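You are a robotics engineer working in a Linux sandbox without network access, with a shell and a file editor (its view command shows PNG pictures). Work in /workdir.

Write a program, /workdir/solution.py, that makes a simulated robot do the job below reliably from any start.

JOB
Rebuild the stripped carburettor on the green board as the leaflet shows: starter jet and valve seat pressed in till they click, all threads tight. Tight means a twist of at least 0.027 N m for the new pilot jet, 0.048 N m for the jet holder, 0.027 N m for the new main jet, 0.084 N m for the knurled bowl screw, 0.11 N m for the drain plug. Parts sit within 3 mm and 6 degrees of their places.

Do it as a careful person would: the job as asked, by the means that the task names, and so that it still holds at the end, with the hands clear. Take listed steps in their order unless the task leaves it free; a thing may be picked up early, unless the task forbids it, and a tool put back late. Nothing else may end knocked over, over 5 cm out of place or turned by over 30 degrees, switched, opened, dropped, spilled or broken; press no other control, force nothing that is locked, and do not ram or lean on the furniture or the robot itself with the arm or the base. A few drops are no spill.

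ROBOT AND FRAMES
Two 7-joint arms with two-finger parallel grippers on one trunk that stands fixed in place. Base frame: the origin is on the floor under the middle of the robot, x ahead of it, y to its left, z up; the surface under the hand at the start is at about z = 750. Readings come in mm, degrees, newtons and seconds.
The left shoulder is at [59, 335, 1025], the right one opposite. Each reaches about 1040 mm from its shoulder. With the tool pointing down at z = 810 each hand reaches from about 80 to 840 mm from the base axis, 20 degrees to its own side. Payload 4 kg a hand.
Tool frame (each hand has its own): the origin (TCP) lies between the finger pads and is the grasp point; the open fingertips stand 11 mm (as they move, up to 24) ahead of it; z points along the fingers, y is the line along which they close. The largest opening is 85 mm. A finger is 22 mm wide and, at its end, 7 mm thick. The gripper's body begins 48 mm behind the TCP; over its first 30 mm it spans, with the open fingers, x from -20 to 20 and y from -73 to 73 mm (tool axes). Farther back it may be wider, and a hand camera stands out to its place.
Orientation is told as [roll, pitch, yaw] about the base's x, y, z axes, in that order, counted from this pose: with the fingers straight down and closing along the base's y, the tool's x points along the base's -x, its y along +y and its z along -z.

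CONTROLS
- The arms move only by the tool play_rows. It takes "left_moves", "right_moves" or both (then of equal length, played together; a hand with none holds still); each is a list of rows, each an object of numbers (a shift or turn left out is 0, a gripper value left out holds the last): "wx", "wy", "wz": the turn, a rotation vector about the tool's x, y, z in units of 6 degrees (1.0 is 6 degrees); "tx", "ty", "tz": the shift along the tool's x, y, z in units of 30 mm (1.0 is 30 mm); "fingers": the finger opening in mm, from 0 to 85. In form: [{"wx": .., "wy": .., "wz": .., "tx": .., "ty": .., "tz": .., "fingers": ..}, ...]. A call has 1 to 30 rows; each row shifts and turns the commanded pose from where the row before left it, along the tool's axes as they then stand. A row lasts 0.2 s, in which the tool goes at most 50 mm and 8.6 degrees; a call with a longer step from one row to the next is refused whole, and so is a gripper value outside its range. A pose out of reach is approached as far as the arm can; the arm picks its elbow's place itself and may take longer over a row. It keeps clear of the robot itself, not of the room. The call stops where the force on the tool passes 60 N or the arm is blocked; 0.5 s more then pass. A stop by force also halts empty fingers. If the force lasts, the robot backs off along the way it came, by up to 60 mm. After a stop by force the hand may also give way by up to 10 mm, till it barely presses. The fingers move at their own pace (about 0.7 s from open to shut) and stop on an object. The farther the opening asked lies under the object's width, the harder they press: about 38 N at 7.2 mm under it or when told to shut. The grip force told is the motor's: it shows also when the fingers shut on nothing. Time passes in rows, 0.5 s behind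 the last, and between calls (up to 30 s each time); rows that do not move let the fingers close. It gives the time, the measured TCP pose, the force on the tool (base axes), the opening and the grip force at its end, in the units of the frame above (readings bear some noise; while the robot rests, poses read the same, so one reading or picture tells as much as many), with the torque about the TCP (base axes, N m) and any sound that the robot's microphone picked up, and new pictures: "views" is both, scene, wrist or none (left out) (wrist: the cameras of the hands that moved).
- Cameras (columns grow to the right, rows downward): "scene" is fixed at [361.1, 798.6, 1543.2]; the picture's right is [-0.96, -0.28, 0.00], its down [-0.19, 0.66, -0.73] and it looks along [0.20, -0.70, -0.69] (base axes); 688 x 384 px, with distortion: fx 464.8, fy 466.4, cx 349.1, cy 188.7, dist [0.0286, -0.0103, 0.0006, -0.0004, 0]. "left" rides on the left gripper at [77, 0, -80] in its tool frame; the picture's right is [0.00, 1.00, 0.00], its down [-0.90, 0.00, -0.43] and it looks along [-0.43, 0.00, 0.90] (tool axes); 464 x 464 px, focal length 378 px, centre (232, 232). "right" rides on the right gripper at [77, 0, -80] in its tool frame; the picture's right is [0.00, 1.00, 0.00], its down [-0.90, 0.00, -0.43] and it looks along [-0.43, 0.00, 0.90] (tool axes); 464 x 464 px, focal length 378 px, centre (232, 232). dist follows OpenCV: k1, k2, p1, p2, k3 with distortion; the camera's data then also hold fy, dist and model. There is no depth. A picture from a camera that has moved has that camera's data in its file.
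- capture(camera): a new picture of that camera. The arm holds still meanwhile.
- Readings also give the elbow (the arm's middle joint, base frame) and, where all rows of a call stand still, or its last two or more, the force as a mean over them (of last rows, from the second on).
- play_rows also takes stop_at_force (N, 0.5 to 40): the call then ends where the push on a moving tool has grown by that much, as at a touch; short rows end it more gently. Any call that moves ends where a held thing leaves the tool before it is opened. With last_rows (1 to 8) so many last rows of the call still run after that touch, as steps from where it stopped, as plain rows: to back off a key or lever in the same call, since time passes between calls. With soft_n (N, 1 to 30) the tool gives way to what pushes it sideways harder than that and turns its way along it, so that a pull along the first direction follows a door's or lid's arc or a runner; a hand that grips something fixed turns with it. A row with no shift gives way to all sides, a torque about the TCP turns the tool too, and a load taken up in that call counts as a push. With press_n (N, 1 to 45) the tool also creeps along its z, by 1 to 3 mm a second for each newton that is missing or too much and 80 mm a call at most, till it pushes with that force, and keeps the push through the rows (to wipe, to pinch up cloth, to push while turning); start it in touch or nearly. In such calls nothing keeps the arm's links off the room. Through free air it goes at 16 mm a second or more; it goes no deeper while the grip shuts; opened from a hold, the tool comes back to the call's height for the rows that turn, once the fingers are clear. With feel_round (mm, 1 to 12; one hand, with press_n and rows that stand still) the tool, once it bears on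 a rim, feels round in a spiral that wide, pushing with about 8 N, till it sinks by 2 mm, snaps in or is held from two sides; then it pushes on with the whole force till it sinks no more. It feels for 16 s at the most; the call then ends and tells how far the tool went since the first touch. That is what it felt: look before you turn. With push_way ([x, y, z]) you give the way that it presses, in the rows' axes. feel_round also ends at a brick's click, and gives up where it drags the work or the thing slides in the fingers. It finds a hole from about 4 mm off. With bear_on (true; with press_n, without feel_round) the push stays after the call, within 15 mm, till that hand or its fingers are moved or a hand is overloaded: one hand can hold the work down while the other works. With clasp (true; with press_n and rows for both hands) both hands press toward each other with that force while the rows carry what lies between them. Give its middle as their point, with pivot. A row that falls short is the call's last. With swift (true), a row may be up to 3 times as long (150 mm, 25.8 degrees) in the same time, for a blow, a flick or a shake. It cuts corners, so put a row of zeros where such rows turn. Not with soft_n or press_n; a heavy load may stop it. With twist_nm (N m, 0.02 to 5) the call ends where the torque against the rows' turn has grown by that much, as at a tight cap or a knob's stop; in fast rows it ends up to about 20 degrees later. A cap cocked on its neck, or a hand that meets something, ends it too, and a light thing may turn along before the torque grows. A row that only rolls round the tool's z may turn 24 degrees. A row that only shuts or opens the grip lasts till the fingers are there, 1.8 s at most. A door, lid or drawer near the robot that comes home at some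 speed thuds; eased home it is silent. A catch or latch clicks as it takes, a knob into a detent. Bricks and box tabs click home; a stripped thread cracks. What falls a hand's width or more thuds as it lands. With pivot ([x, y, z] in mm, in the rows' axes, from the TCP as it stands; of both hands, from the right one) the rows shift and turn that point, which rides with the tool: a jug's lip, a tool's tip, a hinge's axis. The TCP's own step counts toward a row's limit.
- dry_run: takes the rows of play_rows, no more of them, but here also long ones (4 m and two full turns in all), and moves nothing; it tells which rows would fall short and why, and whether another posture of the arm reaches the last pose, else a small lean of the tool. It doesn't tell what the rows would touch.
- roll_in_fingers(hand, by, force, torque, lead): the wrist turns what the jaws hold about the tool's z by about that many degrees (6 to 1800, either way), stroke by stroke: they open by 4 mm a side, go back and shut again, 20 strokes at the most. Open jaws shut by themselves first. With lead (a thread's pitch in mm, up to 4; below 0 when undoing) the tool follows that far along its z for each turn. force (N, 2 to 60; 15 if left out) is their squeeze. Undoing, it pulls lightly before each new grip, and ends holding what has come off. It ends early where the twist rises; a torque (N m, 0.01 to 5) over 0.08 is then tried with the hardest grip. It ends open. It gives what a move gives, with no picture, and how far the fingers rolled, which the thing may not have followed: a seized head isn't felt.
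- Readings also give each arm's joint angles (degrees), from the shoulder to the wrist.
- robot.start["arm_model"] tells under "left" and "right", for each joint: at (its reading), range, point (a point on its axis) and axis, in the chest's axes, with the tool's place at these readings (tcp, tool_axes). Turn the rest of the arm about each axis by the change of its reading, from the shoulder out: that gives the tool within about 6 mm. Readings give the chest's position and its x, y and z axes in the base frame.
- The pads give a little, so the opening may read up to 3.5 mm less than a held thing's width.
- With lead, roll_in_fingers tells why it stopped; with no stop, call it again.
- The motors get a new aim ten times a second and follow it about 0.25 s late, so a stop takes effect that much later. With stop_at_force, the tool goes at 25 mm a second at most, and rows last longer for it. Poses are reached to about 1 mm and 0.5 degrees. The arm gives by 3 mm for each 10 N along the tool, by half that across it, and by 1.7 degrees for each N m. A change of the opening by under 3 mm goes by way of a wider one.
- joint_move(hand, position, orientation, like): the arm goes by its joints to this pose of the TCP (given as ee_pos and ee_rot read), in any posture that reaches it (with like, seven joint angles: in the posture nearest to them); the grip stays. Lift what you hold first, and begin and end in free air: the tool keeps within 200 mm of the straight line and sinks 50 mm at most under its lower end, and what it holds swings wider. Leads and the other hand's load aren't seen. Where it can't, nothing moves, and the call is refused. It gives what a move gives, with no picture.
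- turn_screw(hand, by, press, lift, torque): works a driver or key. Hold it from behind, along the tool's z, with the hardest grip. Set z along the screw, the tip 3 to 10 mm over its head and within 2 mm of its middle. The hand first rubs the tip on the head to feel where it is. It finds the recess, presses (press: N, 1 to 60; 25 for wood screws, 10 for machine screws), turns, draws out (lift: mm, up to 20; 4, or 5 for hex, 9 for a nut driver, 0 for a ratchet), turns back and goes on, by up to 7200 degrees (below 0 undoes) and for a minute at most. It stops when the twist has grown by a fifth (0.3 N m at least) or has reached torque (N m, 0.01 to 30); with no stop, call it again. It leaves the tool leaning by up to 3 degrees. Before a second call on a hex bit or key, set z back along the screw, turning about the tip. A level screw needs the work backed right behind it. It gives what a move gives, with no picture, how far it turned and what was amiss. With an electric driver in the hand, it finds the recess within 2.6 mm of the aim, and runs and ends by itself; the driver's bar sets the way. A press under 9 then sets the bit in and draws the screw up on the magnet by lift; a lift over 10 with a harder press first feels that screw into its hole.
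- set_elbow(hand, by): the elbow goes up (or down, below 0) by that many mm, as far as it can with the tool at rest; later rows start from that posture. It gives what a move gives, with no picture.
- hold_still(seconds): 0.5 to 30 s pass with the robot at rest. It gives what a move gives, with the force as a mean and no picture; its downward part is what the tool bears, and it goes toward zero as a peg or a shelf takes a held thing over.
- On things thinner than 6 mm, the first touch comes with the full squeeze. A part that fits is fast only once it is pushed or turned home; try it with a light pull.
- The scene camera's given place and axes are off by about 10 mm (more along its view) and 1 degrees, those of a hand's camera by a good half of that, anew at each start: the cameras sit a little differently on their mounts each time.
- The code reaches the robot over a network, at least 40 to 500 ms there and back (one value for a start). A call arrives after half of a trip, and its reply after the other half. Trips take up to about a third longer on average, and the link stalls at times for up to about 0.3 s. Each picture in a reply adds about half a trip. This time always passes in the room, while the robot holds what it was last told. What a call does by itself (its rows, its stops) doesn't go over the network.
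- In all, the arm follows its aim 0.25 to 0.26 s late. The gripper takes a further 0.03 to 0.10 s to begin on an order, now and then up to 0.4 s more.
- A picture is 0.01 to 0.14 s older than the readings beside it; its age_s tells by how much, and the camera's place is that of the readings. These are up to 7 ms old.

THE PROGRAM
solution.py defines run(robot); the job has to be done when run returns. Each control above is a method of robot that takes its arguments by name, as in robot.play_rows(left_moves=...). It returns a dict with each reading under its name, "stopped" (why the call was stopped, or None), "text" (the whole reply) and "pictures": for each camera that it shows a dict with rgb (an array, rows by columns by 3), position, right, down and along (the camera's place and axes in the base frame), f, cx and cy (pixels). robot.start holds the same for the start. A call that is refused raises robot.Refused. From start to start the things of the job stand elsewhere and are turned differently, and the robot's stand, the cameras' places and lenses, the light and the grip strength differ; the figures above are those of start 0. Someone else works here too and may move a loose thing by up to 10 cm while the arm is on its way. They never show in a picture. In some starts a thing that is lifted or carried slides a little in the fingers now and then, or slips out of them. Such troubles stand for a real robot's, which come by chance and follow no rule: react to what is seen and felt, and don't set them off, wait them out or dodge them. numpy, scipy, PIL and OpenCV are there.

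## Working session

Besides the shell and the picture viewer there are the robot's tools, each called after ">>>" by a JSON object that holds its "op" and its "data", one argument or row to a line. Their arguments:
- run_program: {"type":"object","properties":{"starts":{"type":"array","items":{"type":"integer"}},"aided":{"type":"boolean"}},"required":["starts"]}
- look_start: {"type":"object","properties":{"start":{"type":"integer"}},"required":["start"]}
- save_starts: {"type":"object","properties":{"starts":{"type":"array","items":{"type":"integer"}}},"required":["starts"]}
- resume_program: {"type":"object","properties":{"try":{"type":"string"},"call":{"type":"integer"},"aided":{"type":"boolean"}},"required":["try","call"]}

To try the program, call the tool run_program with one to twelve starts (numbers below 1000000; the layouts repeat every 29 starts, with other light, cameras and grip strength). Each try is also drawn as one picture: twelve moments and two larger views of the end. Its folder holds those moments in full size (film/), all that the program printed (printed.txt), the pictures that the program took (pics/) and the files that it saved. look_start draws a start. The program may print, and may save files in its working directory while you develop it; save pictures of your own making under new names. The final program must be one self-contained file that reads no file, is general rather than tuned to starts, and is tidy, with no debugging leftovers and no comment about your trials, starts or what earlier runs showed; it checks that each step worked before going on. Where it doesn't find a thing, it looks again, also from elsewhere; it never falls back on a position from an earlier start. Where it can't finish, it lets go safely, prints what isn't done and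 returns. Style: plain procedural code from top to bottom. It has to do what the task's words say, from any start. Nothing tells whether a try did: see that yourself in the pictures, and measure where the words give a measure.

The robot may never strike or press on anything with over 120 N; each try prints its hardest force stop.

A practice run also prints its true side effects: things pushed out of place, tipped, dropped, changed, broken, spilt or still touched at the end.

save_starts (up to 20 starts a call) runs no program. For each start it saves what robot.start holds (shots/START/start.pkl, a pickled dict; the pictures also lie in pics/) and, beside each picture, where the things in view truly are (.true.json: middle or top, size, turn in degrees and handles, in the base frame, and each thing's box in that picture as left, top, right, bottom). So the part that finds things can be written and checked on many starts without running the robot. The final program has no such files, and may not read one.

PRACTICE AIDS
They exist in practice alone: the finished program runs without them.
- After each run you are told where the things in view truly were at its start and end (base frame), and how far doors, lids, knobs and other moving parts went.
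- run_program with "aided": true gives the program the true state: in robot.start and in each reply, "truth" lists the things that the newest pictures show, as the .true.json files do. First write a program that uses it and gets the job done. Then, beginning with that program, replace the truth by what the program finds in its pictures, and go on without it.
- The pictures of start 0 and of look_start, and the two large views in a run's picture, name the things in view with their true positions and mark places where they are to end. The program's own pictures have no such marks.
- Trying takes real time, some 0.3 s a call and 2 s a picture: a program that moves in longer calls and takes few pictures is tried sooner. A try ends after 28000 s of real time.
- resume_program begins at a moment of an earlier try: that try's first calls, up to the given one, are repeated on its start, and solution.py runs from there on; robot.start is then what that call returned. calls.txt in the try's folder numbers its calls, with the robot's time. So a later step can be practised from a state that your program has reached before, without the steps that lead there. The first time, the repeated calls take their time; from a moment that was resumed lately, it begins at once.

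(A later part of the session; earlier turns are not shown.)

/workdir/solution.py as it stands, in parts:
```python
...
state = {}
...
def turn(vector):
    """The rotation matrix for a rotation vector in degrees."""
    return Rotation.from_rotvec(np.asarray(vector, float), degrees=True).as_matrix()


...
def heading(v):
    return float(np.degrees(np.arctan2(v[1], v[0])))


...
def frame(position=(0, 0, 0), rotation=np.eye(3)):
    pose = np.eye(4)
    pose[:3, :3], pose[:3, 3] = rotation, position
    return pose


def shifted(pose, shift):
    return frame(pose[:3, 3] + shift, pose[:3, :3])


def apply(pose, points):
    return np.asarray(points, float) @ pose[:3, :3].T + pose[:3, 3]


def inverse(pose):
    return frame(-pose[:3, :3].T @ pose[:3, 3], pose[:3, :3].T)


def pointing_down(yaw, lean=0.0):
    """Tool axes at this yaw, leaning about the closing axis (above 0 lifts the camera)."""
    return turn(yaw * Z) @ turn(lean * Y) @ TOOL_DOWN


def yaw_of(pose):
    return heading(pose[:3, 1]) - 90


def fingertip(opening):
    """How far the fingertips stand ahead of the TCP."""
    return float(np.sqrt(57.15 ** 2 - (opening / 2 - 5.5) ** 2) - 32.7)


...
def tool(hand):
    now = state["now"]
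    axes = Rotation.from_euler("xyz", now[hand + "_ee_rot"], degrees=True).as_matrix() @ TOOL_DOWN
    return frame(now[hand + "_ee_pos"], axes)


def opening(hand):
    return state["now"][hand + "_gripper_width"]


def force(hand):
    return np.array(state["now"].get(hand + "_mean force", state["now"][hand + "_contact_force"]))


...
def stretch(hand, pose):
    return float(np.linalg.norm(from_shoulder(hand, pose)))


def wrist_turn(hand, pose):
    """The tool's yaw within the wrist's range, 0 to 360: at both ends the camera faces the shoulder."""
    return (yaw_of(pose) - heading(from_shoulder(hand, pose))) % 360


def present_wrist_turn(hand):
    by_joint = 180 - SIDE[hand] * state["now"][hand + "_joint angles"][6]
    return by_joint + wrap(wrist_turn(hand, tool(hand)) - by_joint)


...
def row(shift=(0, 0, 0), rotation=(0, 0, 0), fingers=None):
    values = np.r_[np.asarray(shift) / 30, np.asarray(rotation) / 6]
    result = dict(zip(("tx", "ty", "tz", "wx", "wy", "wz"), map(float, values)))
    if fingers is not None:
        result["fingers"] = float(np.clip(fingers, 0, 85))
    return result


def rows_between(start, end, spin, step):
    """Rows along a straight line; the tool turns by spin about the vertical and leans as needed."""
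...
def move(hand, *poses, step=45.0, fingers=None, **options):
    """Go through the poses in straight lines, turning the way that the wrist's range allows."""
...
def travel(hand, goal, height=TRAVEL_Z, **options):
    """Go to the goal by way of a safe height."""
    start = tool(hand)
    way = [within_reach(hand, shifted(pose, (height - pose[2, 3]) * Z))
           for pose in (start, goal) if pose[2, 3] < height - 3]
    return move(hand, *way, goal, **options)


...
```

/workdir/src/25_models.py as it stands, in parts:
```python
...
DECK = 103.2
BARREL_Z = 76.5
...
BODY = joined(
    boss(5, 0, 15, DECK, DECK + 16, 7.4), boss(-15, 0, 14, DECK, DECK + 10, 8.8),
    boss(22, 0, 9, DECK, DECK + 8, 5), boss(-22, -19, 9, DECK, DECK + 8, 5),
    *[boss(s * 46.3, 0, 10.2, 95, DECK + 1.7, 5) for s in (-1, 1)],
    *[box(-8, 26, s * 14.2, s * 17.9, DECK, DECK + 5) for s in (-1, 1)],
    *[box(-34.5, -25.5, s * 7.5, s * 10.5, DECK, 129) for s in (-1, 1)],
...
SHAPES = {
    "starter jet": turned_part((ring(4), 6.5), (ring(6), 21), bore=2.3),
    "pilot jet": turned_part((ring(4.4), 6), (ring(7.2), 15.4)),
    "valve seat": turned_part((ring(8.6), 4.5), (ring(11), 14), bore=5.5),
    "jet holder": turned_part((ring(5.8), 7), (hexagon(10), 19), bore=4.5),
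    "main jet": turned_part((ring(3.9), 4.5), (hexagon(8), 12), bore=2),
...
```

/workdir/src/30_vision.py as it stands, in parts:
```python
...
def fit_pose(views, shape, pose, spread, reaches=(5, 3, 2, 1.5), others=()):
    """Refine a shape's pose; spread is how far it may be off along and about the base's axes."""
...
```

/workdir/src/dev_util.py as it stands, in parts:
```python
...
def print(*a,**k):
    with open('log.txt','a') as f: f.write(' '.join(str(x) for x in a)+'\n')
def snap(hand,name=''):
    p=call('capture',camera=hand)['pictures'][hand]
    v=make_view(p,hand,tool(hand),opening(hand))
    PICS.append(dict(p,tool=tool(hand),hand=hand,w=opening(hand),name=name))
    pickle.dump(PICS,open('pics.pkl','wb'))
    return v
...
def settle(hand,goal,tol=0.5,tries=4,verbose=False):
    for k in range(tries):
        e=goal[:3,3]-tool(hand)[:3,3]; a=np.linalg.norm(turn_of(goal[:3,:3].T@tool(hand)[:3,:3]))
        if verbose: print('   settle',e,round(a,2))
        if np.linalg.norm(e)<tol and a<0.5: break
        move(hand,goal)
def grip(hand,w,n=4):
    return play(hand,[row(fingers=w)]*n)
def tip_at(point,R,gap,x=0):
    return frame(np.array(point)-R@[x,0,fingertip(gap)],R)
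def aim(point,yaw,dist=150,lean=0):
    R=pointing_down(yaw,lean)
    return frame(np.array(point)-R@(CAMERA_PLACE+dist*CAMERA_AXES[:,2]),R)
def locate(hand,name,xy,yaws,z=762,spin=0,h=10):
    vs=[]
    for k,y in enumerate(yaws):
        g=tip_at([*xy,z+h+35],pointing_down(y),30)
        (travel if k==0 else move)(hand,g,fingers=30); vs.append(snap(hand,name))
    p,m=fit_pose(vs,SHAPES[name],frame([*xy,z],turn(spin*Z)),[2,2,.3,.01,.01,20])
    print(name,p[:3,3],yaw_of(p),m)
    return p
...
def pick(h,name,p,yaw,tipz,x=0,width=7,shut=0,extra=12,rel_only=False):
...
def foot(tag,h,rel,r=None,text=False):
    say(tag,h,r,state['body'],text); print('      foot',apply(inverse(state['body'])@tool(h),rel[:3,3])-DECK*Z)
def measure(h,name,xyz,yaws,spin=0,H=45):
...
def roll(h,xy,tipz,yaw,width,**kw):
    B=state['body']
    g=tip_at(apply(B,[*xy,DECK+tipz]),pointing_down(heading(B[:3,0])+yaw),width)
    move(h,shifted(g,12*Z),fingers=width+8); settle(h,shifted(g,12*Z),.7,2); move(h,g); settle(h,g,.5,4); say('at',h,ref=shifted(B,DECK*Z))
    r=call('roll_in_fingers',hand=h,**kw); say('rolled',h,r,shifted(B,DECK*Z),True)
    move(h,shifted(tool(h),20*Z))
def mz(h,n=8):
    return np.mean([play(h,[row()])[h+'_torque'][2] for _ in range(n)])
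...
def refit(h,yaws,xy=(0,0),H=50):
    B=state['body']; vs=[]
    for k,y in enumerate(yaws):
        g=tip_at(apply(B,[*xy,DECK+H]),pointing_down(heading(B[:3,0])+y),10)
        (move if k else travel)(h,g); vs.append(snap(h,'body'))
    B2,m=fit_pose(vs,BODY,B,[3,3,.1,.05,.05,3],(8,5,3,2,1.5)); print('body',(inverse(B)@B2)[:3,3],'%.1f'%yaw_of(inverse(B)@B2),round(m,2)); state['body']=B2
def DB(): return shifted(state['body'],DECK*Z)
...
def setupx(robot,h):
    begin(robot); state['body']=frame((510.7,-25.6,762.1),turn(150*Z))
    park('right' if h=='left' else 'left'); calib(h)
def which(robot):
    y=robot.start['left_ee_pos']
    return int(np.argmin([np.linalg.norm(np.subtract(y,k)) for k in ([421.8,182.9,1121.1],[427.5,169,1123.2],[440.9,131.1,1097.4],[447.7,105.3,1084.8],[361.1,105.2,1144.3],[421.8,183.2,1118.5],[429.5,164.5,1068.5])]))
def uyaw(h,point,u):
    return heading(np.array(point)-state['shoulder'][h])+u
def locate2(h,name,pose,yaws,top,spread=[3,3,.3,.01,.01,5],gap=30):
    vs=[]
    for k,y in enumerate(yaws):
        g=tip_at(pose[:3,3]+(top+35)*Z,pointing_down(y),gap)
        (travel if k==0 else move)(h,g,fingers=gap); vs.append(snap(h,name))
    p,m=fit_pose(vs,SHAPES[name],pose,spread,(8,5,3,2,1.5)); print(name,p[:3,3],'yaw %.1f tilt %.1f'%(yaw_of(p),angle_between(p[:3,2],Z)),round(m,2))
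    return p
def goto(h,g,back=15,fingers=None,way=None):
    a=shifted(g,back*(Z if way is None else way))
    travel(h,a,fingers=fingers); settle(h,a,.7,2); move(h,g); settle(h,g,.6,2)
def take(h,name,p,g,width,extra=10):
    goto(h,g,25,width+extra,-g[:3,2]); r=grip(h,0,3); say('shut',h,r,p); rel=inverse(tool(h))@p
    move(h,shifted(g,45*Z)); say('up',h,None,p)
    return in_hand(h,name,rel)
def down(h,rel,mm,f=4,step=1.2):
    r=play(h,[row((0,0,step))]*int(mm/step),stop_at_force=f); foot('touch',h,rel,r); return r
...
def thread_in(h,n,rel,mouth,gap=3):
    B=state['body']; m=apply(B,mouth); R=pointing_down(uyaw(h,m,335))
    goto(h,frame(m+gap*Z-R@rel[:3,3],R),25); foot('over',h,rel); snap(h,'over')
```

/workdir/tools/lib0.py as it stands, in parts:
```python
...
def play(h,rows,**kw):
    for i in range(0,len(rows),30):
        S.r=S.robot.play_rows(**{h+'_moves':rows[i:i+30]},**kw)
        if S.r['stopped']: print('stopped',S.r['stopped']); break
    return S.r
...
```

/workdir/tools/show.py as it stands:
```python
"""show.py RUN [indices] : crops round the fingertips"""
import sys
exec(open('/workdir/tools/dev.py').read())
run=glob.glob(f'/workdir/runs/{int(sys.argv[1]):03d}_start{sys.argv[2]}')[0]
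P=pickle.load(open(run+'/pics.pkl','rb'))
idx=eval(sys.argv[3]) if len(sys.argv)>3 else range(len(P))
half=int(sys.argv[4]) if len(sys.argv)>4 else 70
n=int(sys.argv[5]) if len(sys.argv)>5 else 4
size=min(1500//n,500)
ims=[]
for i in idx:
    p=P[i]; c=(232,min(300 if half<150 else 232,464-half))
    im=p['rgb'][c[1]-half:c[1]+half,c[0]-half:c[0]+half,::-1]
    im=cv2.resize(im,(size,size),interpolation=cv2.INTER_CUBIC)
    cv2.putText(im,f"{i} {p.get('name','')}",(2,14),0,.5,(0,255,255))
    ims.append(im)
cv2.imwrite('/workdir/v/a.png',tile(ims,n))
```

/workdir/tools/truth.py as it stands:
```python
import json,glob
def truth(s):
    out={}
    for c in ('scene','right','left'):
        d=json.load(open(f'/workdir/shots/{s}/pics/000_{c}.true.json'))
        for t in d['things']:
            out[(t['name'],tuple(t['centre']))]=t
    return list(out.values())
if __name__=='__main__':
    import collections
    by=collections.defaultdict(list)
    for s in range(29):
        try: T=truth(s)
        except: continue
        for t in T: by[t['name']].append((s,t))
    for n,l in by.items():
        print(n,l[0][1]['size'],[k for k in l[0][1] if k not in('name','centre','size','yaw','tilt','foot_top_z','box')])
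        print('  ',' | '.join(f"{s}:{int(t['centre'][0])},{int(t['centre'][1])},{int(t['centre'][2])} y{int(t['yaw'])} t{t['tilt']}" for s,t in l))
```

```bash
cd /workdir && sed -i 's/| cut -c1-220/| sed "s,| stop: None,,; s, tilt , T,; s, yaw , Y," | cut -c1-170/' lg; ./lg 020_start29; ./lg 020_start58
```

```text
/workdir/runs/020_start29 1797877653.6464195
mount [ 0.96  3.01 -1.03  0.5  -0.07  0.05] 0.95
body [-0.16 -0.45 -0.58] 0.1 0.61
jet holder [643.3  -18.33 761.51] -62.55864161757912 0.6708147081478789
shut tip [-0.51  0.17 11.94] T0.2 Y-119.5 w 10.0 g 22.0 F [ 0.16  0.07 -0.02] t 33.7 
held [-0.76 -0.04 36.4 ] [ 0.02 -0.   -1.  ] was [ 0.15  0.53 36.38] 0.75
over tip [  5.47  -0.47 133.63] T0.5 Y-213.5 w 10.0 g 22.2 F [ 0.2  0.5 -0.7] t 42.6 
      foot [ 4.83 -0.11 18.48]
touch tip [  5.34   0.14 128.73] T0.5 Y-213.5 w 10.0 g 22.4 F [0.9 0.3 0.6] t 44.8 | stop: FORCE
      foot [ 4.7   0.5  13.58]
stroke 0 247 tip [ 5.25  0.03 25.03] T0.4 Y-153.4 w 10.0 g 21.7 F [-0.9 -0.7 -3.4] t 50.4 
stroke 1 229 tip [ 5.08 -0.24 24.93] T0.6 Y-206.6 w 9.6 g 21.6 F [ 0.5 -3.6  0.9] t 60.2 
stroke 2 169 tip [ 5.38  0.48 25.63] T0.5 Y-228.7 w 10.1 g 21.7 F [ 1.2 -2.1  0.1] t 70.0 
     {'left hand out of reach, approached as far as the arm can': 'row 12 (row 12: joint 6, 7 at its end (1 is at the shoulder); short by 1.0 mm and 3.0 degrees)'}
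stroke 3 125 tip [ 5.4   0.21 24.93] T0.9 Y-229.0 w 10.0 g 21.9 F [ 1.3 -4.3  0. ] t 78.0 
     {'left hand out of reach, approached as far as the arm can': 'row 9 (row 9: joint 6, 7 at its end (1 is at the shoulder); short by 1.0 mm and 16.0 degrees)'}
stroke 4 98 tip [ 6.1   0.85 25.13] T0.5 Y-228.6 w 10.1 g 21.8 F [ 2.2 -3.3 -0.7] t 85.5 
     {'left hand out of reach, approached as far as the arm can': 'row 7 (row 7: joint 7 at its end (1 is at the shoulder); short by 0.0 mm and 14.0 degrees)'}
stroke 5 80 tip [ 8.08 -0.37 24.93] T0.5 Y-228.3 w 11.1 g 22.1 F [0.9 0.1 2.1] t 91.8 
     {'left hand out of reach, approached as far as the arm can': 'row 6 (row 6: joint 7 at its end (1 is at the shoulder); short by 0.0 mm and 17.0 degrees)'}
stroke 6 65 tip [ 9.1   0.81 24.83] T0.6 Y-229.4 w 9.9 g 21.6 F [-0.1  0.1  0.1] t 98.3 
     {'left hand out of reach, approached as far as the arm can': 'row 5 (row 5: joint 6, 7 at its end (1 is at the shoulder); short by 1.0 mm and 12.0 degrees)'}
stroke 7 58 tip [ 9.46 -1.21 24.13] T0.8 Y-229.6 w 10.0 g 22.2 F [ 0.2  2.9 -0.5] t 103.8 
     {'left hand out of reach, approached as far as the arm can': 'row 4 (row 4: joint 6, 7 at its end (1 is at the shoulder); short by 0.0 mm and 4.0 degrees)'}
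stroke 8 54 tip [10.73 -0.91 24.63] T0.7 Y-229.7 w 10.2 g 21.8 F [-1.2  3.5  0.4] t 108.7 
     {'left hand out of reach, approached as far as the arm can': 'row 4 (row 4: joint 7 at its end (1 is at the shoulder); short by 0.0 mm and 11.0 degrees)'}
measure jet holder [5.15 0.14 9.88] Y12 0.74 body [ 0.51  0.24 -0.09] 0.62
main jet [676.94 254.85 761.87] -247.36998572407876 0.6652746321987139
shut tip [-0.17  0.76  4.99] T0.0 Y61.2 w 8.1 g 21.8 F [-0.24 -0.2  -0.01] t 138.9 
held [ 0.45 -0.02 29.4 ] [-0.  0. -1.] was [ 0.59 -0.52 29.43] 0.65
over tip [  5.08   0.23 138.64] T0.1 Y-213.6 w 8.1 g 21.5 F [ 0.9 -0.7  0. ] t 149.6 
      foot [ 5.46 -0.01 30.47]
touch tip [  5.09  -0.16 137.74] T0.2 Y-213.6 w 8.1 g 21.7 F [ 0.2 -1.5  0.5] t 151.5 | stop: FORCE
      foot [ 5.48 -0.4  29.57]
stroke 0 273 tip [ 5.03 -0.32 34.04] T0.4 Y-153.5 w 8.1 g 22.0 F [1.2 1.7 0.3] t 157.4 
stroke 1 237 tip [ 5.37 -0.47 33.53] T0.4 Y-180.5 w 9.3 g 21.3 F [-1.1  0.   0. ] t 167.9 
stroke 2 207 tip [ 5.26  0.62 33.43] T0.5 Y-227.8 w 9.3 g 21.8 F [ 1.1 -2.1  0.6] t 178.2 
     {'left hand out of reach, approached as far as the arm can': 'row 14 (row 14: joint 6, 7 at its end (1 is at the shoulder); short by 1.0 mm and 15.0 degrees)'}
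stroke 3 153 tip [ 6.13  0.66 34.04] T0.8 Y-228.9 w 7.8 g 21.8 F [ 2.8 -4.9  0. ] t 187.6 
     {'left hand out of reach, approached as far as the arm can': 'row 11 (row 11: joint 6, 7 at its end (1 is at the shoulder); short by 1.0 mm and 23.0 degrees)'}
stroke 4 116 tip [ 6.    1.56 34.33] T0.7 Y-228.8 w 9.2 g 22.1 F [ 3.9 -9.3 -0.3] t 196.9 
     {'left hand out of reach, approached as far as the arm can': 'row 8 (row 8: joint 6, 7 at its end (1 is at the shoulder); short by 2.0 mm and 8.0 degrees)'}
stroke 5 95 tip [ 7.64  3.82 33.63] T0.9 Y-229.1 w 8.4 g 22.0 F [ 3.5 -8.7 -0.2] t 204.5 
     {'left hand out of reach, approached as far as the arm can': 'row 7 (row 7: joint 6, 7 at its end (1 is at the shoulder); short by 1.0 mm and 22.0 degrees)'}
stroke 6 81 tip [ 9.98  2.78 33.14] T1.1 Y-229.7 w 8.0 g 21.9 F [ 3.8 -6.6  0.3] t 211.6 
     {'left hand out of reach, approached as far as the arm can': 'row 6 (row 6: joint 6, 7 at its end (1 is at the shoulder); short by 2.0 mm and 20.0 degrees)'}
stroke 7 68 tip [11.37  0.95 32.34] T1.0 Y-229.8 w 8.2 g 22.1 F [ 1.7 -3.8  1.1] t 217.6 
     {'left hand out of reach, approached as far as the arm can': 'row 5 (row 5: joint 6, 7 at its end (1 is at the shoulder); short by 1.0 mm and 11.0 degrees)'}
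stroke 8 62 tip [13.96  1.18 33.55] T1.1 Y-230.6 w 8.0 g 22.3 F [ 1.8 -2.3  1.7] t 223.5 
     {'left hand out of reach, approached as far as the arm can': 'row 5 (row 5: joint 6, 7 at its end (1 is at the shoulder); short by 2.0 mm and 23.0 degrees)'}
measure main jet [ 4.81  0.81 19.55] Y9 0.39 body [ 0.61  0.48 -0.33] 0.22
end 1797878068.1812997
capture n=16 real=20 sim=0; play_rows n=79 real=393 sim=236; 
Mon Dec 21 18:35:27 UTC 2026
/workdir/runs/020_start58 1797877654.9283524
mount [ 2.54 -1.07 -6.16 -0.03 -0.55 -0.27] 0.91
body [-0.4  -0.54  0.18] 0.1 0.7
jet holder [642.64 -18.26 761.14] -61.53538291176119 0.7533744359132183
shut tip [-0.82  0.34 12.32] T0.3 Y-120.8 w 9.9 g 34.8 F [-0.04 -0.1  -0.02] t 33.0 
held [-0.19  0.25 36.77] [ 0.01 -0.02 -1.  ] was [ 0.1   0.95 36.76] 0.76
over tip [  5.34   0.04 134.68] T0.4 Y-213.4 w 9.9 g 34.7 F [-0.7 -0.6 -1.6] t 42.3 
      foot [ 5.13 -0.04 19.15]
touch tip [  5.09   0.7  127.08] T0.4 Y-213.4 w 9.9 g 34.7 F [0.1 0.9 0.3] t 44.8 | stop: FORCE
      foot [ 4.88  0.62 11.55]
stroke 0 248 tip [ 5.27  0.16 23.28] T0.3 Y-153.7 w 9.9 g 35.0 F [-0.3  2.  -2. ] t 50.4 
stroke 1 229 tip [ 4.86  0.22 23.18] T0.3 Y-206.0 w 9.8 g 34.9 F [-1.1 -0.2 -0.1] t 61.1 
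stroke 2 169 tip [ 5.13  0.22 23.78] T0.6 Y-228.4 w 9.9 g 34.4 F [-0.4 -3.6  0.3] t 70.8 
     {'left hand out of reach, approached as far as the arm can': 'row 12 (row 12: joint 6, 7 at its end (1 is at the shoulder); short by 1.0 mm and 3.0 degrees)'}
stroke 3 125 tip [ 5.66 -0.11 23.58] T0.3 Y-228.6 w 10.1 g 34.2 F [ 1.3 -2.7  0.9] t 78.8 
     {'left hand out of reach, approached as far as the arm can': 'row 9 (row 9: joint 6, 7 at its end (1 is at the shoulder); short by 1.0 mm and 15.0 degrees)'}
stroke 4 99 tip [ 7.55 -0.82 22.28] T0.1 Y-228.2 w 10.2 g 34.8 F [ 0.2  3.  -0.2] t 86.4 
     {'left hand out of reach, approached as far as the arm can': 'row 7 (row 7: joint 7 at its end (1 is at the shoulder); short by 1.0 mm and 14.0 degrees)'}
stroke 5 79 tip [ 8.77  0.89 23.39] T0.6 Y-229.5 w 11.3 g 34.2 F [1.3 0.4 3.4] t 93.6 
     {'left hand out of reach, approached as far as the arm can': 'row 6 (row 6: joint 6, 7 at its end (1 is at the shoulder); short by 2.0 mm and 16.0 degrees)'}
stroke 6 71 tip [10.06 -0.57 21.99] T0.2 Y-228.8 w 9.8 g 34.9 F [1.1 3.1 0. ] t 99.3 
     {'left hand out of reach, approached as far as the arm can': 'row 5 (row 5: joint 7 at its end (1 is at the shoulder); short by 0.0 mm and 14.0 degrees)'}
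stroke 7 59 tip [10.38 -1.6  22.89] T0.3 Y-228.9 w 10.0 g 34.5 F [0.5 3.3 2.7] t 104.7 
     {'left hand out of reach, approached as far as the arm can': 'row 5 (row 5: joint 7 at its end (1 is at the shoulder); short by 0.0 mm and 21.0 degrees)'}
stroke 8 50 tip [10.38  0.17 22.29] T0.4 Y-229.2 w 9.7 g 35.2 F [1.  0.4 0. ] t 109.9 
     {'left hand out of reach, approached as far as the arm can': 'row 4 (row 4: joint 6, 7 at its end (1 is at the shoulder); short by 1.0 mm and 10.0 degrees)'}
stroke 0 46 tip [10.51 -0.85 21.69] T0.3 Y-229.3 w 10.0 g 35.1 F [0.2 3.5 0.5] t 114.5 
     {'left hand out of reach, approached as far as the arm can': 'row 4 (row 4: joint 7 at its end (1 is at the shoulder); short by 0.0 mm and 19.0 degrees)'}
measure jet holder [ 4.96 -0.11  9.82] Y9 0.75 body [-0.24  0.18 -0.26] 0.68
main jet [676.78 254.94 761.78] -245.88152852326064 0.7998806523729814
shut tip [-0.31  0.34  6.  ] T0.4 Y59.7 w 7.9 g 34.5 F [0.36 0.21 0.02] t 141.7 
held [ 0.12 -0.08 30.42] [-0.02 -0.   -1.  ] was [ 0.11 -0.4  30.43] 0.77
over tip [  5.72   0.68 139.59] T0.3 Y-214.2 w 7.9 g 34.7 F [-1.6 -0.4  0.5] t 153.1 
      foot [ 5.9   0.69 30.4 ]
touch tip [  5.19  -0.46 137.38] T0.2 Y-214.1 w 7.9 g 34.8 F [0.2 0.  0.7] t 155.0 | stop: FORCE
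      foot [ 5.36 -0.46 28.19]
stroke 0 274 tip [ 5.45 -0.15 33.68] T0.2 Y-154.0 w 7.9 g 34.8 F [-2.  -1.7 -0.8] t 160.8 
stroke 1 234 tip [ 6.07 -0.25 33.37] T0.2 Y-180.2 w 9.3 g 34.6 F [-1.2  1.   0. ] t 171.0 
stroke 2 205 tip [ 5.66 -0.45 33.67] T0.2 Y-227.7 w 9.2 g 34.6 F [ 0.3  0.5 -1.2] t 182.3 
     {'left hand out of reach, approached as far as the arm can': 'row 14 (row 14: joint 6, 7 at its end (1 is at the shoulder); short by 0.0 mm and 18.0 degrees)'}
stroke 3 150 tip [ 5.47 -0.57 34.08] T0.2 Y-228.2 w 8.1 g 35.0 F [-3.1 -3.3  0. ] t 191.7 
     {'left hand out of reach, approached as far as the arm can': 'row 10 (row 10: joint 6, 7 at its end (1 is at the shoulder); short by 0.0 mm and 3.0 degrees)'}
stroke 4 114 tip [ 5.02  0.99 34.87] T0.6 Y-228.7 w 9.0 g 34.8 F [ 3.  -7.6 -0.3] t 199.8 
     {'left hand out of reach, approached as far as the arm can': 'row 8 (row 8: joint 6, 7 at its end (1 is at the shoulder); short by 1.0 mm and 11.0 degrees)'}
stroke 5 94 tip [ 7.78  0.07 34.2 ] T0.3 Y-228.7 w 8.0 g 35.0 F [ 1.3 -2.5 -0.2] t 207.3 
     {'left hand out of reach, approached as far as the arm can': 'row 7 (row 7: joint 6, 7 at its end (1 is at the shoulder); short by 1.0 mm and 23.0 degrees)'}
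stroke 6 80 tip [ 6.96 -0.14 33.88] T0.5 Y-228.9 w 9.3 g 35.3 F [ 2.2 -3.9  2.4] t 214.7 
     {'left hand out of reach, approached as far as the arm can': 'row 6 (row 6: joint 6, 7 at its end (1 is at the shoulder); short by 1.0 mm and 22.0 degrees)'}
stroke 7 71 tip [ 9.41 -0.21 33.51] T0.3 Y-229.2 w 8.1 g 34.6 F [ 1.8 -1.   3.4] t 220.8 
     {'left hand out of reach, approached as far as the arm can': 'row 5 (row 5: joint 6, 7 at its end (1 is at the shoulder); short by 1.0 mm and 12.0 degrees)'}
stroke 8 64 tip [ 9.68 -1.65 32.71] T0.3 Y-229.1 w 7.9 g 34.8 F [0.4 2.3 1.7] t 226.8 
     {'left hand out of reach, approached as far as the arm can': 'row 5 (row 5: joint 6, 7 at its end (1 is at the shoulder); short by 0.0 mm and 21.0 degrees)'}
stroke 0 56 tip [ 9.83 -0.71 32.51] T0.3 Y-228.8 w 8.1 g 34.8 F [0.5 1.5 0.4] t 231.7 
     {'left hand out of reach, approached as far as the arm can': 'row 4 (row 4: joint 7 at its end (1 is at the shoulder); short by 0.0 mm and 6.0 degrees)'}
measure main jet [ 4.85 -0.14 25.67] Y7 0.77 body [ 0.4  -0.51  0.05] 0.7
end 1797878089.3423252
capture n=16 real=17 sim=0; play_rows n=86 real=416 sim=244; 
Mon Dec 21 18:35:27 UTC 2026
```

```bash
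cd /workdir && for s in 87 116 145 174; do ./lg 020_start$s | grep -vE "out of reach|^stroke [2-9]|^Mon|^/work|^end|^body|^up "; done
```

```text
mount [  5.22   0.47 -12.17   0.31   0.23   0.03] 0.94
valve seat [635.13  46.75 761.67] 2.307078611846066 0.6295129618990055
shut tip [-1.48  0.96  8.08] T0.3 Y-202.1 w 10.8 g 22.5 F [ 0.12 -0.02  0.14] t 30.2 
held [ 0.48 -0.12 32.51] [ 0.06  0.01 -1.  ] was [ 1.71  0.36 32.54] 0.71
over tip [-13.89   0.29 124.8 ] T0.4 Y0.1 w 10.8 g 23.1 F [-4.6  2.8 -0.9] t 40.7 
      foot [-14.33   0.14  13.53]
touch tip [-14.06   0.05 121.7 ] T0.4 Y0.1 w 10.8 g 23.2 F [-3.4  1.5  0. ] t 42.7 | stop: FORCE
      foot [-14.48  -0.1   10.43]
float needle [661.5  150.72 761.34] 3.9563619188075307 0.6016705052284056
shut tip [-2.12 -0.86  6.6 ] T0.1 Y-164.1 w 4.7 g 20.0 F [ 0.03 -0.11  0.06] t 62.0 
held [ 2.33  0.29 30.97] [-0.02 -0.   -1.  ] was [ 2.27 -0.24 30.97] 0.65
over tip [-12.08  -0.31 132.7 ] T0.6 Y0.3 w 4.7 g 20.0 F [-0.4  0.  -0.1] t 72.1 
      foot [-14.47  -0.06  22.92]
      HEARD snap 75.3
touch tip [-12.69  -0.01 123.5 ] T0.6 Y0.3 w 4.7 g 20.0 F [0.2 0.7 0. ] t 75.3 | stop: FORCE
     {'heard': 'snap'}
      foot [-15.07   0.24  13.71]
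measure float needle [-14.82   0.24  10.1 ] Y-2 0.53 body [ 0.04  0.52 -0.68] 0.59
twin float [609.8  259.2  757.58] Y-182.7 T21.6 0.65
shut tip [ 7.81 -0.66  7.91] T0.2 Y0.3 w 44.6 g 22.5 F [ 0.11 -0.03  0.2 ] t 102.4 
held [ 7.11  0.35 29.11] [ 0.01 -0.02 -1.  ] was [ 7.81  0.72 29.82] 0.53
over tip [  5.96  -0.26 127.7 ] T1.1 Y-0.3 w 44.2 g 22.5 F [-0.2  0.1 -0.1] t 114.6 
      foot [-1.18 -0.01 17.4 ]
touch tip [  5.99  -0.   123.6 ] T1.1 Y-0.3 w 44.2 g 22.1 F [-0.1  0.4  1. ] t 117.2 | stop: FORCE
      foot [-1.16  0.24 13.31]
press tip [  5.85   0.11 123.3 ] T0.9 Y-0.4 w 44.2 g 23.4 F [-0.97  1.24  7.05] t 120.0 
      foot [-1.29  0.39 13.01]
measure twin float [-1.33 -0.1   5.89] Y0 0.6 body [0.1  0.51 0.62] 0.47
capture n=24 real=27 sim=0; play_rows n=66 real=128 sim=131; 
mount [-0.93 -2.9  -8.69  0.42 -0.02  0.19] 0.93
gasket [ 654.77 -179.73  770.21] Y90.0 T0.0 0.84
shut tip [-0.07 -0.46 -2.27] T0.1 Y-0.1 w 58.6 g 39.8 F [ 0.   -0.07  0.07] t 33.2 
held [-0.35  0.15 16.58] [ 0.    0.01 -1.  ] was [-0.07  0.46 16.99] 0.78
over tip [ -0.22  -0.35 110.35] T0.4 Y-0.2 w 58.6 g 39.1 F [ 0.3 -1.   0.3] t 40.1 
      foot [ 0.13 -0.22  9.83]
touch tip [ -0.61  -0.05 103.85] T0.4 Y-0.2 w 58.6 g 39.8 F [ 0.1 -0.2 -0.8] t 43.1 | stop: FORCE
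      foot [-0.26  0.08  3.33]
measure gasket [ 0.1  -0.18 -0.62] Y0 0.7 body [-0.1   0.08  0.21] 0.67
float bowl [ 483.85 -198.74  762.3 ] Y59.9 T0.0 0.59
shut tip [-0.   -0.42 19.86] T0.3 Y0.1 w 57.8 g 38.9 F [-0.03 -0.08  0.15] t 64.3 
held [-0.45 -0.08 39.22] [ 0.01  0.   -1.  ] was [-0.    0.31 39.3 ] 0.52
over tip [  1.01  -0.72 134.46] T0.5 Y0.1 w 57.8 g 39.8 F [-0.1  0.4 -1.4] t 73.4 
      foot [ 1.32 -0.72 11.48]
touch tip [  0.41  -0.38 126.66] T0.8 Y0.0 w 57.8 g 39.9 F [-1.1 -2.2 -2.1] t 76.2 | stop: FORCE
      foot [ 0.78 -0.21  3.68]
measure float bowl [ 0.24 -0.36  2.73] Y-0 0.67 body [ 0.28  0.58 -0.22] 0.26
bowl screw [ 675.09 -262.17  764.  ] Y0.0 T0.0 0.42
shut tip [-0.25 -0.53 50.76] T0.1 Y89.9 w 12.9 g 39.9 F [-0.01  0.18 -0.1 ] t 99.8 
held [-0.12  1.26 75.31] [-0.01 -0.02 -1.  ] was [-0.53 -0.16 75.2 ] 0.62
over tip [ 45.47   1.02 198.25] T0.2 Y-136.3 w 12.8 g 40.3 F [0.4 0.6 0.8] t 116.0 
      foot [46.31 -0.19 44.19]
touch tip [ 45.31  -0.05 184.56] T0.2 Y-136.3 w 12.8 g 39.5 F [ 0.6  0.9 -0.7] t 118.5 | stop: FORCE
      foot [46.15 -1.25 30.5 ]
stroke 0 239 tip [44.77  0.41 81.16] T0.6 Y-76.0 w 12.8 g 39.4 F [0.2 0.1 0. ] t 123.8 
stroke 1 220 tip [44.95 -1.06 83.42] T0.6 Y-136.9 w 0.0 g 32.2 F [-0.2  1.3 -0.2] t 133.1 
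stroke 0 23 tip [42.97  8.27 80.08] T1.3 Y-159.5 w 0.0 g 32.7 F [ 0.4  0.  -0.7] t 178.8 
stroke 0 20 tip [42.74  9.   79.47] T1.3 Y-159.8 w 0.2 g 32.3 F [0.3 1.  0.6] t 182.2 
measure bowl screw [46.36  0.23 -0.86] Y-3 0.56 body [-0.23  0.16  0.56] 0.26
capture n=23 real=23 sim=0; play_rows n=91 real=190 sim=193; 
mount [-0.38 -1.91 12.85  0.04 -0.02 -0.23] 0.91
float bowl [ 484.07 -198.8   762.33] Y59.8 T0.0 0.6
shut tip [-0.32  0.36 20.58] T0.0 Y0.1 w 58.0 g 26.9 F [ 0.2  -0.2   0.25] t 33.8 
held [-0.58  0.03 39.75] [ 0. -0. -1.] was [-0.32 -0.36 39.97] 0.55
touch tip [  0.63  -0.39 128.62] T0.4 Y0.1 w 58.0 g 26.7 F [-0.3  0.2 -0.2] t 45.1 | stop: FORCE
      foot [ 1.15 -0.48  5.06]
measure float bowl [ 0.18 -0.06  2.71] Y-0 0.62 body [0.31 0.96 0.14] 0.21
copper washer [ 604.85 -261.97  770.52] Y0.1 T0.0 0.74
shut tip [ 0.99 -1.76 -3.8 ] T0.3 Y-180.3 w 16.9 g 27.0 F [0.06 0.2  0.09] t 67.8 
held [-1.25 -0.01 20.6 ] [ 0.01 -0.01 -1.  ] was [-0.99 -1.73 20.57] 0.83
over tip [ -1.29  -0.96 154.42] T0.6 Y0.2 w 16.9 g 26.7 F [-0.2 -0.5  0.2] t 77.3 
      foot [-0.02 -0.93 54.99]
touch tip [ -0.57  -0.44 152.41] T0.6 Y0.2 w 16.9 g 26.9 F [-0.8 -0.2 -0.5] t 79.1 | stop: FORCE
      foot [ 0.7  -0.41 52.98]
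measure copper washer [ 0.43 -0.24 47.72] Y-1 0.7 body [ 0.46  0.07 -0.06] 0.27
drain plug [ 582.71 -334.89  761.77] Y-56.1 T0.0 0.74
shut tip [-0.79  0.06 11.4 ] T0.2 Y-119.8 w 13.9 g 26.6 F [ 0.41 -0.33  0.95] t 101.7 
held [ 0.03 -0.08 35.97] [ 0. -0. -1.] was [ 0.38  0.71 35.83] 0.73
over tip [  0.91   0.59 166.5 ] T0.8 Y-140.5 w 13.9 g 27.0 F [ 0.1 -0.6 -1.1] t 113.7 
      foot [ 0.77  0.56 51.77]
touch tip [  1.04  -0.77 162.21] T0.6 Y-141.0 w 13.9 g 26.8 F [ 1.5 -1.2 -0.3] t 116.2 | stop: FORCE
      foot [ 0.95 -0.79 47.48]
stroke 0 238 tip [ 0.67 -2.45 58.82] T0.4 Y-80.6 w 13.9 g 27.6 F [ 0.9 -1.3 -1.6] t 121.5 
stroke 1 224 tip [ 0.49 -2.47 56.42] T0.8 Y-143.3 w 14.0 g 26.6 F [-0.9 -0.3  0.3] t 131.2 
stroke 0 31 tip [ 1.19  4.61 51.22] T1.7 Y-161.2 w 16.9 g 26.6 F [-0.5  2.4  0.3] t 181.8 
stroke 0 28 tip [ 1.5   4.51 52.36] T2.3 Y-161.2 w 14.0 g 26.7 F [-0.2  4.6  3.8] t 185.5 
measure drain plug [ 0.2   0.8  42.88] Y16 0.58 body [0.25 0.13 0.68] 0.27
capture n=21 real=25 sim=0; play_rows n=89 real=300 sim=197; 
mount [ 0.44  2.25 -0.71  0.57 -0.07 -0.06] 0.95
shut tip [-0.21  0.41 91.27] T0.2 Y-0.2 w 62.0 g 35.6 F [-0.23 -0.38  1.4 ] t 27.8 
moved tip [-0.23  3.59 93.56] T0.6 Y-0.6 w 62.0 g 36.3 F [  5.2   2.6 -16.4] t 34.4 
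touch tip [-15.29 -49.44  93.29] T0.3 Y-240.7 w 62.0 g 35.8 F [ 4.7  0.7 -6.3] t 36.8 
      foot [ -15.08  -49.39 -101.18]
intake collar [ 514.5  -282.71  786.93] Y-175.6 T92.9 0.18
tool z [ 0.02 -0.42 -0.91] axis [-0.04  1.    0.05]
shut tip [ 0.46 -4.77  3.21] T117.8 Y-269.7 w 49.8 g 35.7 F [-0.76  0.21  1.06] t 63.5 
held [-0.19  0.93 15.54] [ 0.85 -0.02  0.53] was [-0.61  0.45 15.34] 0.19
before tip [81.    0.39 71.54] T24.8 Y-179.8 w 49.8 g 35.8 F [-0.6 -0.2  0.9] t 71.9 
      foot [ 78.52  -0.53 -26.72]
pushed tip [74.2   0.43 70.39] T25.1 Y-180.0 w 49.8 g 35.4 F [-0.1 -0.9 -0.6] t 74.6 | stop: FORCE
      foot [ 71.69  -0.47 -27.89]
collar [60.84  1.14 74.85] [ 1.   -0.04 -0.03] 0.4101162763179423 [0.1  0.25 0.03]
capture n=14 real=17 sim=0; hold_still n=1 real=4 sim=2; play_rows n=38 real=98 sim=85; 
```

```bash
cd /workdir && grep -E "^up|^body" runs/020_start174/log.txt | cut -c1-150; python3 tools/show.py 20 87 "[i for i in range(len(P)) if i>=16]" 130 4; cp v/a.png v/b.png; python3 - <<'EOF'
import cv2,glob,numpy as np
fs=sorted(glob.glob('/workdir/runs/020_start174/film/*')); print([f.split('/')[-1] for f in fs])
ims=[cv2.imread(f) for f in fs]; print(ims[0].shape)
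EOF
```

```text
body [-0.1  -1.02  0.08] 0.1 0.65
up tip [-0.52  0.35 91.37] tilt 0.2 yaw -0.3 w 62.0 g 35.4 F [ -1.5    1.88 -10.11] M [-0.05, -0.11, 0.05] t 30.6 | stop: None
body [-0.63 -0.25 -0.09] -0.1 0.27
up tip [-0.54 37.33  0.22] tilt 117.8 yaw -270.0 w 49.8 g 35.6 F [-0.1 -0.8  0.3] M [-0.01, 0.02, 0.04] t 64.5 | stop: None
['00_0s.png', '01_6s.png', '02_22s.png', '03_28s.png', '04_34s.png', '05_40s.png', '06_53s.png', '07_59s.png', '08_65s.png', '09_70s.png', '10_85s.png', '11_88s.png']
(400, 640, 3)
```

View /workdir/v/b.png

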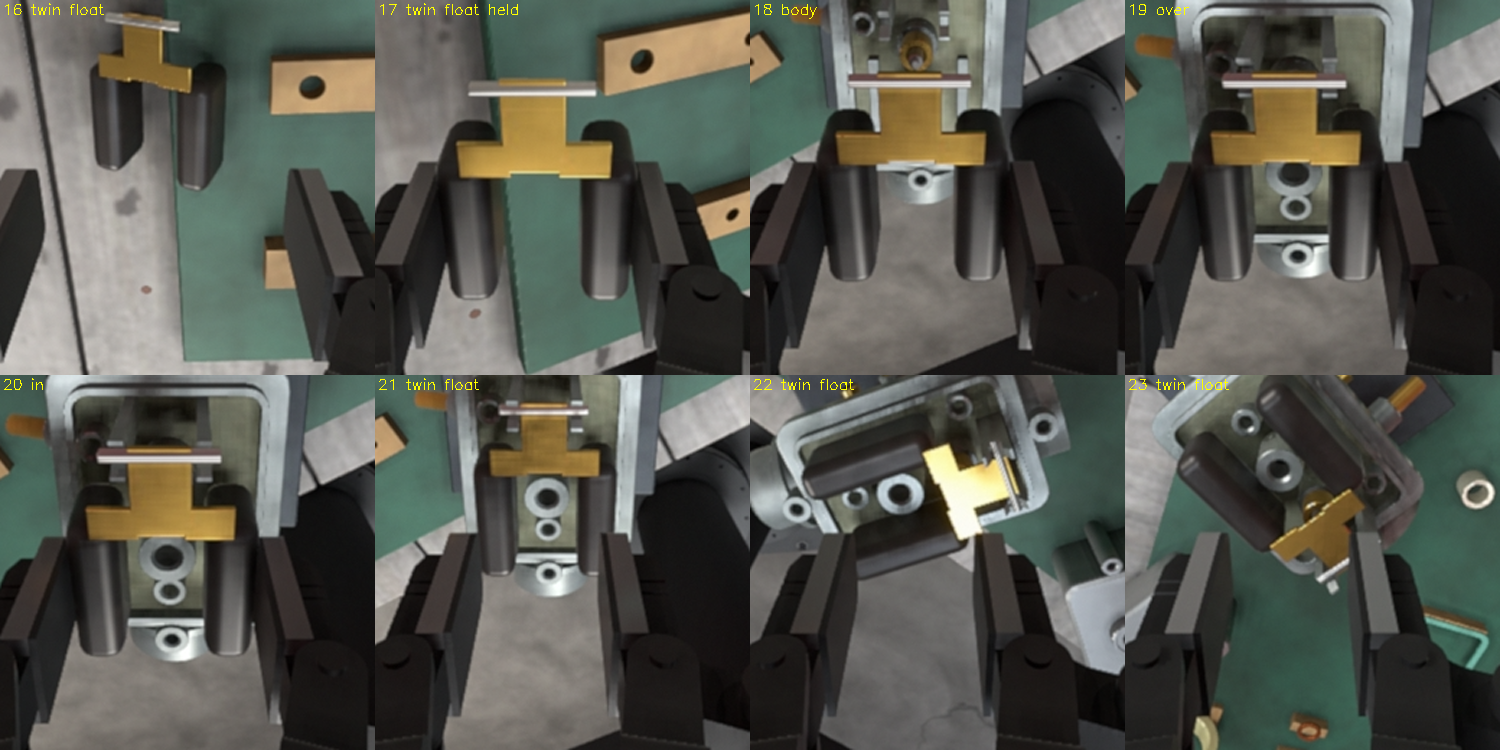

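View /workdir/runs/020_start174/film.png

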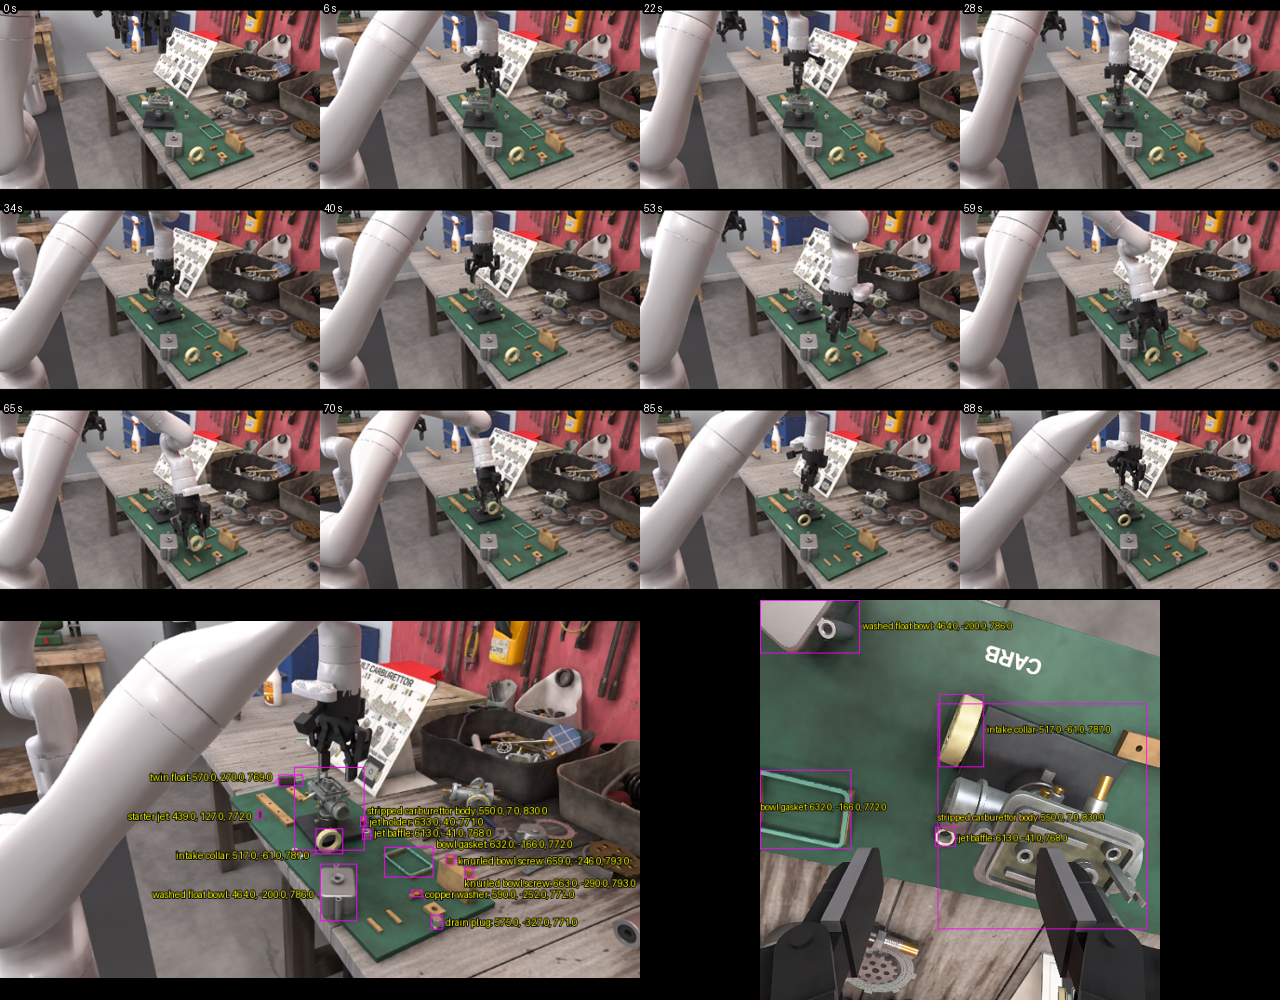

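```bash
cd /workdir && cat >> src/dev_util.py <<'EOF'
def fast(h,xy,floor,width,pitch,count,twist=None,period=60,press=0):
    """returns degrees turned"""
    total=0; kw={'twist_nm':twist} if twist else {}
    y00=yaw_of(tool(h)); out=[]
    for i in range(count):
        u0=present_wrist_turn(h); k=13; sweep=300
        r=play(h,[row(fingers=0)]+[row((0,0,(pitch*sweep/360+press)/k),(0,0,sweep/k))]*k,**kw)
        d=u0-present_wrist_turn(h); total+=d; T=inverse(DB())@tool(h); tip=apply(T,fingertip(width)*Z)
        out.append('%.0f w%.1f z%.1f Mz%.2f F%s%s'%(d,opening(h),tip[2],r[h+'_torque'][2],np.round(force(h)),' STOP' if r['stopped'] else ''))
        grip(h,width*1.16+5,1)
        back=period*np.floor((345-present_wrist_turn(h))/period)
        g=tip_at(apply(state['body'],[*xy,DECK+max(floor,tip[2]-2)]),pointing_down(yaw_of(tool(h))+back),width)
        rows=rows_between(tool(h),frame(g[:3,3],turn(-back*Z)@g[:3,:3]),0,45); k=max(1,int(np.ceil(back/24)))
        play(h,rows+[row(rotation=(0,0,-back/k))]*k)
        if r['stopped']: break
    print('fast',twist,'total %.0f'%total,'; '.join(out))
    return total
def scan(h,xy,floor,width,twists,period=60,step=3):
    for tw in twists:
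        u0=present_wrist_turn(h); r=play(h,[row(fingers=0)]+[row(rotation=(0,0,step))]*12,twist_nm=tw)
        d=u0-present_wrist_turn(h); m=r[h+'_torque'][2]; print('   scan',tw,'turned %.1f w %.1f Mz %.2f %.3f'%(d,opening(h),m,mz(h,3)),bool(r['stopped']))
        grip(h,width*1.16+5,1)
EOF
cat > src/dev_x.py <<'EOF'

def e_threads(robot,twist):
    h='left'; setupx(robot,h); refit(h,(0,70))
    n='jet holder'
    p=locate(h,n,(643,-18),(70,160),spin=-62)
    rel=pick(h,n,p,178,12,width=10)
    thread_in(h,n,rel,[5,0,DECK+16]); down(h,rel,12,5)
    fast(h,(5,0),21,10,.75,10,twist)
    move(h,shifted(tool(h),25*Z)); measure(h,n,[5,0,9],(70,0))
    n='main jet'
    p=locate(h,n,(677,255),(70,160),spin=114)
    rel=pick(h,n,p,174,6,width=8)
    thread_in(h,n,rel,[5,0,DECK+27.5]); down(h,rel,12,5)
    fast(h,(5,0),29.3,8,.7,10,twist)
    scan(h,(5,0),29.3,8,(.05,.08,.11,.14,.18,.25,.4))
    move(h,shifted(tool(h),25*Z)); measure(h,n,[5,0,23.5],(70,0),H=55)

def bowl_on(robot):
    h='right'; setupx(robot,h); refit(h,(0,70))
    n='float bowl'
    p=locate2(h,n,frame((484,-199,762),turn(60*Z)),(150,60),50,gap=70)
    rel=take(h,n,p,p@tip_at([0,0,20],pointing_down(0),58.4),58.4)
    B=state['body']; g=B@frame((0,0,DECK+2))@inverse(rel)
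    goto(h,shifted(g,9*Z),35); down(h,rel,14,6)
    grip(h,66,2); move(h,shifted(tool(h),45*Z))
    return h,measure(h,n,[0,0,2],(70,0),H=85)[:3,3]

def e_screw(robot):
    h,bowl=bowl_on(robot)
    n='bowl screw'
    p=locate2(h,n,frame((675,-262,764)),(90,180),59)
    rel=take(h,n,p,p@tip_at([0,0,50.5],pointing_down(90),12.7),12.7); move(h,shifted(tool(h),90*Z))
    B=state['body']; m=apply(B,[46.4,0,DECK+40.5]); R=pointing_down(uyaw(h,m,335)); g=frame(m+3*Z-R@rel[:3,3],R)
    travel(h,shifted(g,10*Z),height=1020); settle(h,shifted(g,10*Z),.7,2); move(h,g); settle(h,g,.5,3); foot('over',h,rel)
    down(h,rel,12,5,2); grip(h,20,2); snap(h,'dropped')
    g=tip_at(apply(B,[46.4,0,DECK+49]),R,12.7); move(h,g); settle(h,g,.5,2); snap(h,'at')
    fast(h,(46.4,0),43,12.7,.7,14,.07,10)
    scan(h,(46.4,0),43,12.7,(.08,.1,.12,.14,.18,.25))
    move(h,shifted(tool(h),30*Z)); measure(h,n,[46.4,0,-7],(70,0),H=85)
    roll(h,(46.4,0),43,heading(m-state['shoulder'][h])+250-150,12.7,by=90,torque=.11,lead=.1)
    measure(h,n,[46.4,0,-7],(70,0),H=85)

def e_plug(robot):
    h,bowl=bowl_on(robot)
    n='drain plug'
    p=locate2(h,n,frame((583,-335,762),turn(-56*Z)),(94,184),18,[2,2,.3,.01,.01,20])
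    rel=take(h,n,p,p@tip_at([0,0,10.5],pointing_down(240),13.7),13.7)
    thread_in(h,n,rel,bowl+[0,0,46.4]); down(h,rel,14,5)
    fast(h,bowl[:2],52,13.7,1,10,.08)
    scan(h,bowl[:2],52,13.7,(.1,.12,.15,.18,.25,.4))
    move(h,shifted(tool(h),30*Z)); measure(h,n,bowl+[0,0,40-DECK],(70,0),H=90)

def e_collar(robot):
    h='right'; setupx(robot,h); refit(h,(0,70)); B=state['body']
    n='intake collar'
    p=locate2(h,n,frame((521,-285,787),turn(90*X)),(60,120),30,[3,3,1,3,3,8],60)
    axis=p[:3,2]*np.sign(p[1,2])
    R=pointing_down(heading(axis),0); R=turn(25*np.cross(axis,Z)*-1)@R
    rel=take(h,n,p,tip_at(p[:3,3]+7*R[:,2],R,49.5),49.5)
    B=state['body']; c=apply(B,[60.9,0,BARREL_Z]); R=pointing_down(heading(-B[:3,0])); R=turn(25*np.cross(-B[:3,0],Z)*-1)@R
    g=frame(c-R@rel[:3,3],R); out=B[:3,0]; print('stretch',stretch(h,g),wrist_turn(h,g))
    goto(h,shifted(g,18*out),15,way=out); snap(h,'before'); foot('before',h,rel)
    for k in range(8):
        r=play(h,[row(R.T@-out*3)]+[row()]*3); print(k,(apply(inverse(B)@tool(h),rel[:3,3])),B[:3,:3].T@force(h),r['stopped'])
    snap(h,'on')
    grip(h,58,2); move(h,shifted(tool(h),-50*R[:,2])); vs=[snap(h,'after')]
    move(h,aim(c,heading(out)+180-70,200)); vs.append(snap(h,'after'))
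    B2,m=fit_pose(vs,BODY,B,[3,3,.1,.05,.05,3],(12,8,5,3,2,1.5))
    p,m=fit_pose(vs,SHAPES[n],B2@frame((60.9,0,BARREL_Z-1),turn(90*Y)),[2,2,2,4,4,4],(12,8,5,3,2,1.5)); q=inverse(B2)@p; print('collar',q[:3,3],q[:3,2],m,(inverse(B)@B2)[:3,3])

def run(robot):
    [None,e_screw,lambda r:e_threads(r,.07),lambda r:e_threads(r,.07),e_screw,e_plug,e_collar][which(robot)](robot)
EOF
./mk; python3 - <<'EOF'
exec(open('/workdir/tools/dev.py').read())
import collections
z=collections.defaultdict(collections.Counter)
for s in range(29):
    for t in truth(s): z[t['name']][t['foot_top_z'][0]]+=1
for n,c in z.items(): print(n,dict(c))
EOF
```

```text
stripped carburettor body {762.0: 29}
twin float {750.0: 11, 762.0: 17, 742.0: 1}
jet baffle {762.0: 19, 750.0: 10}
bowl gasket {771.0: 29}
washed float bowl {762.0: 21, 750.0: 5, 748.0: 2, 749.0: 1}
copper washer {771.0: 29}
intake collar {761.0: 29}
new pilot jet {762.0: 15, 750.0: 10, 749.0: 3}
starter jet {762.0: 23, 750.0: 6}
float valve seat {762.0: 22, 750.0: 4, 748.0: 2, 749.0: 1}
jet holder {762.0: 24, 748.0: 1, 750.0: 4}
new main jet {762.0: 23, 750.0: 6}
drain plug {762.0: 17, 750.0: 12}
knurled bowl screw {764.0: 58}
green job board {750.0: 8}
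float needle {750.0: 8, 762.0: 12, 749.0: 1}
```

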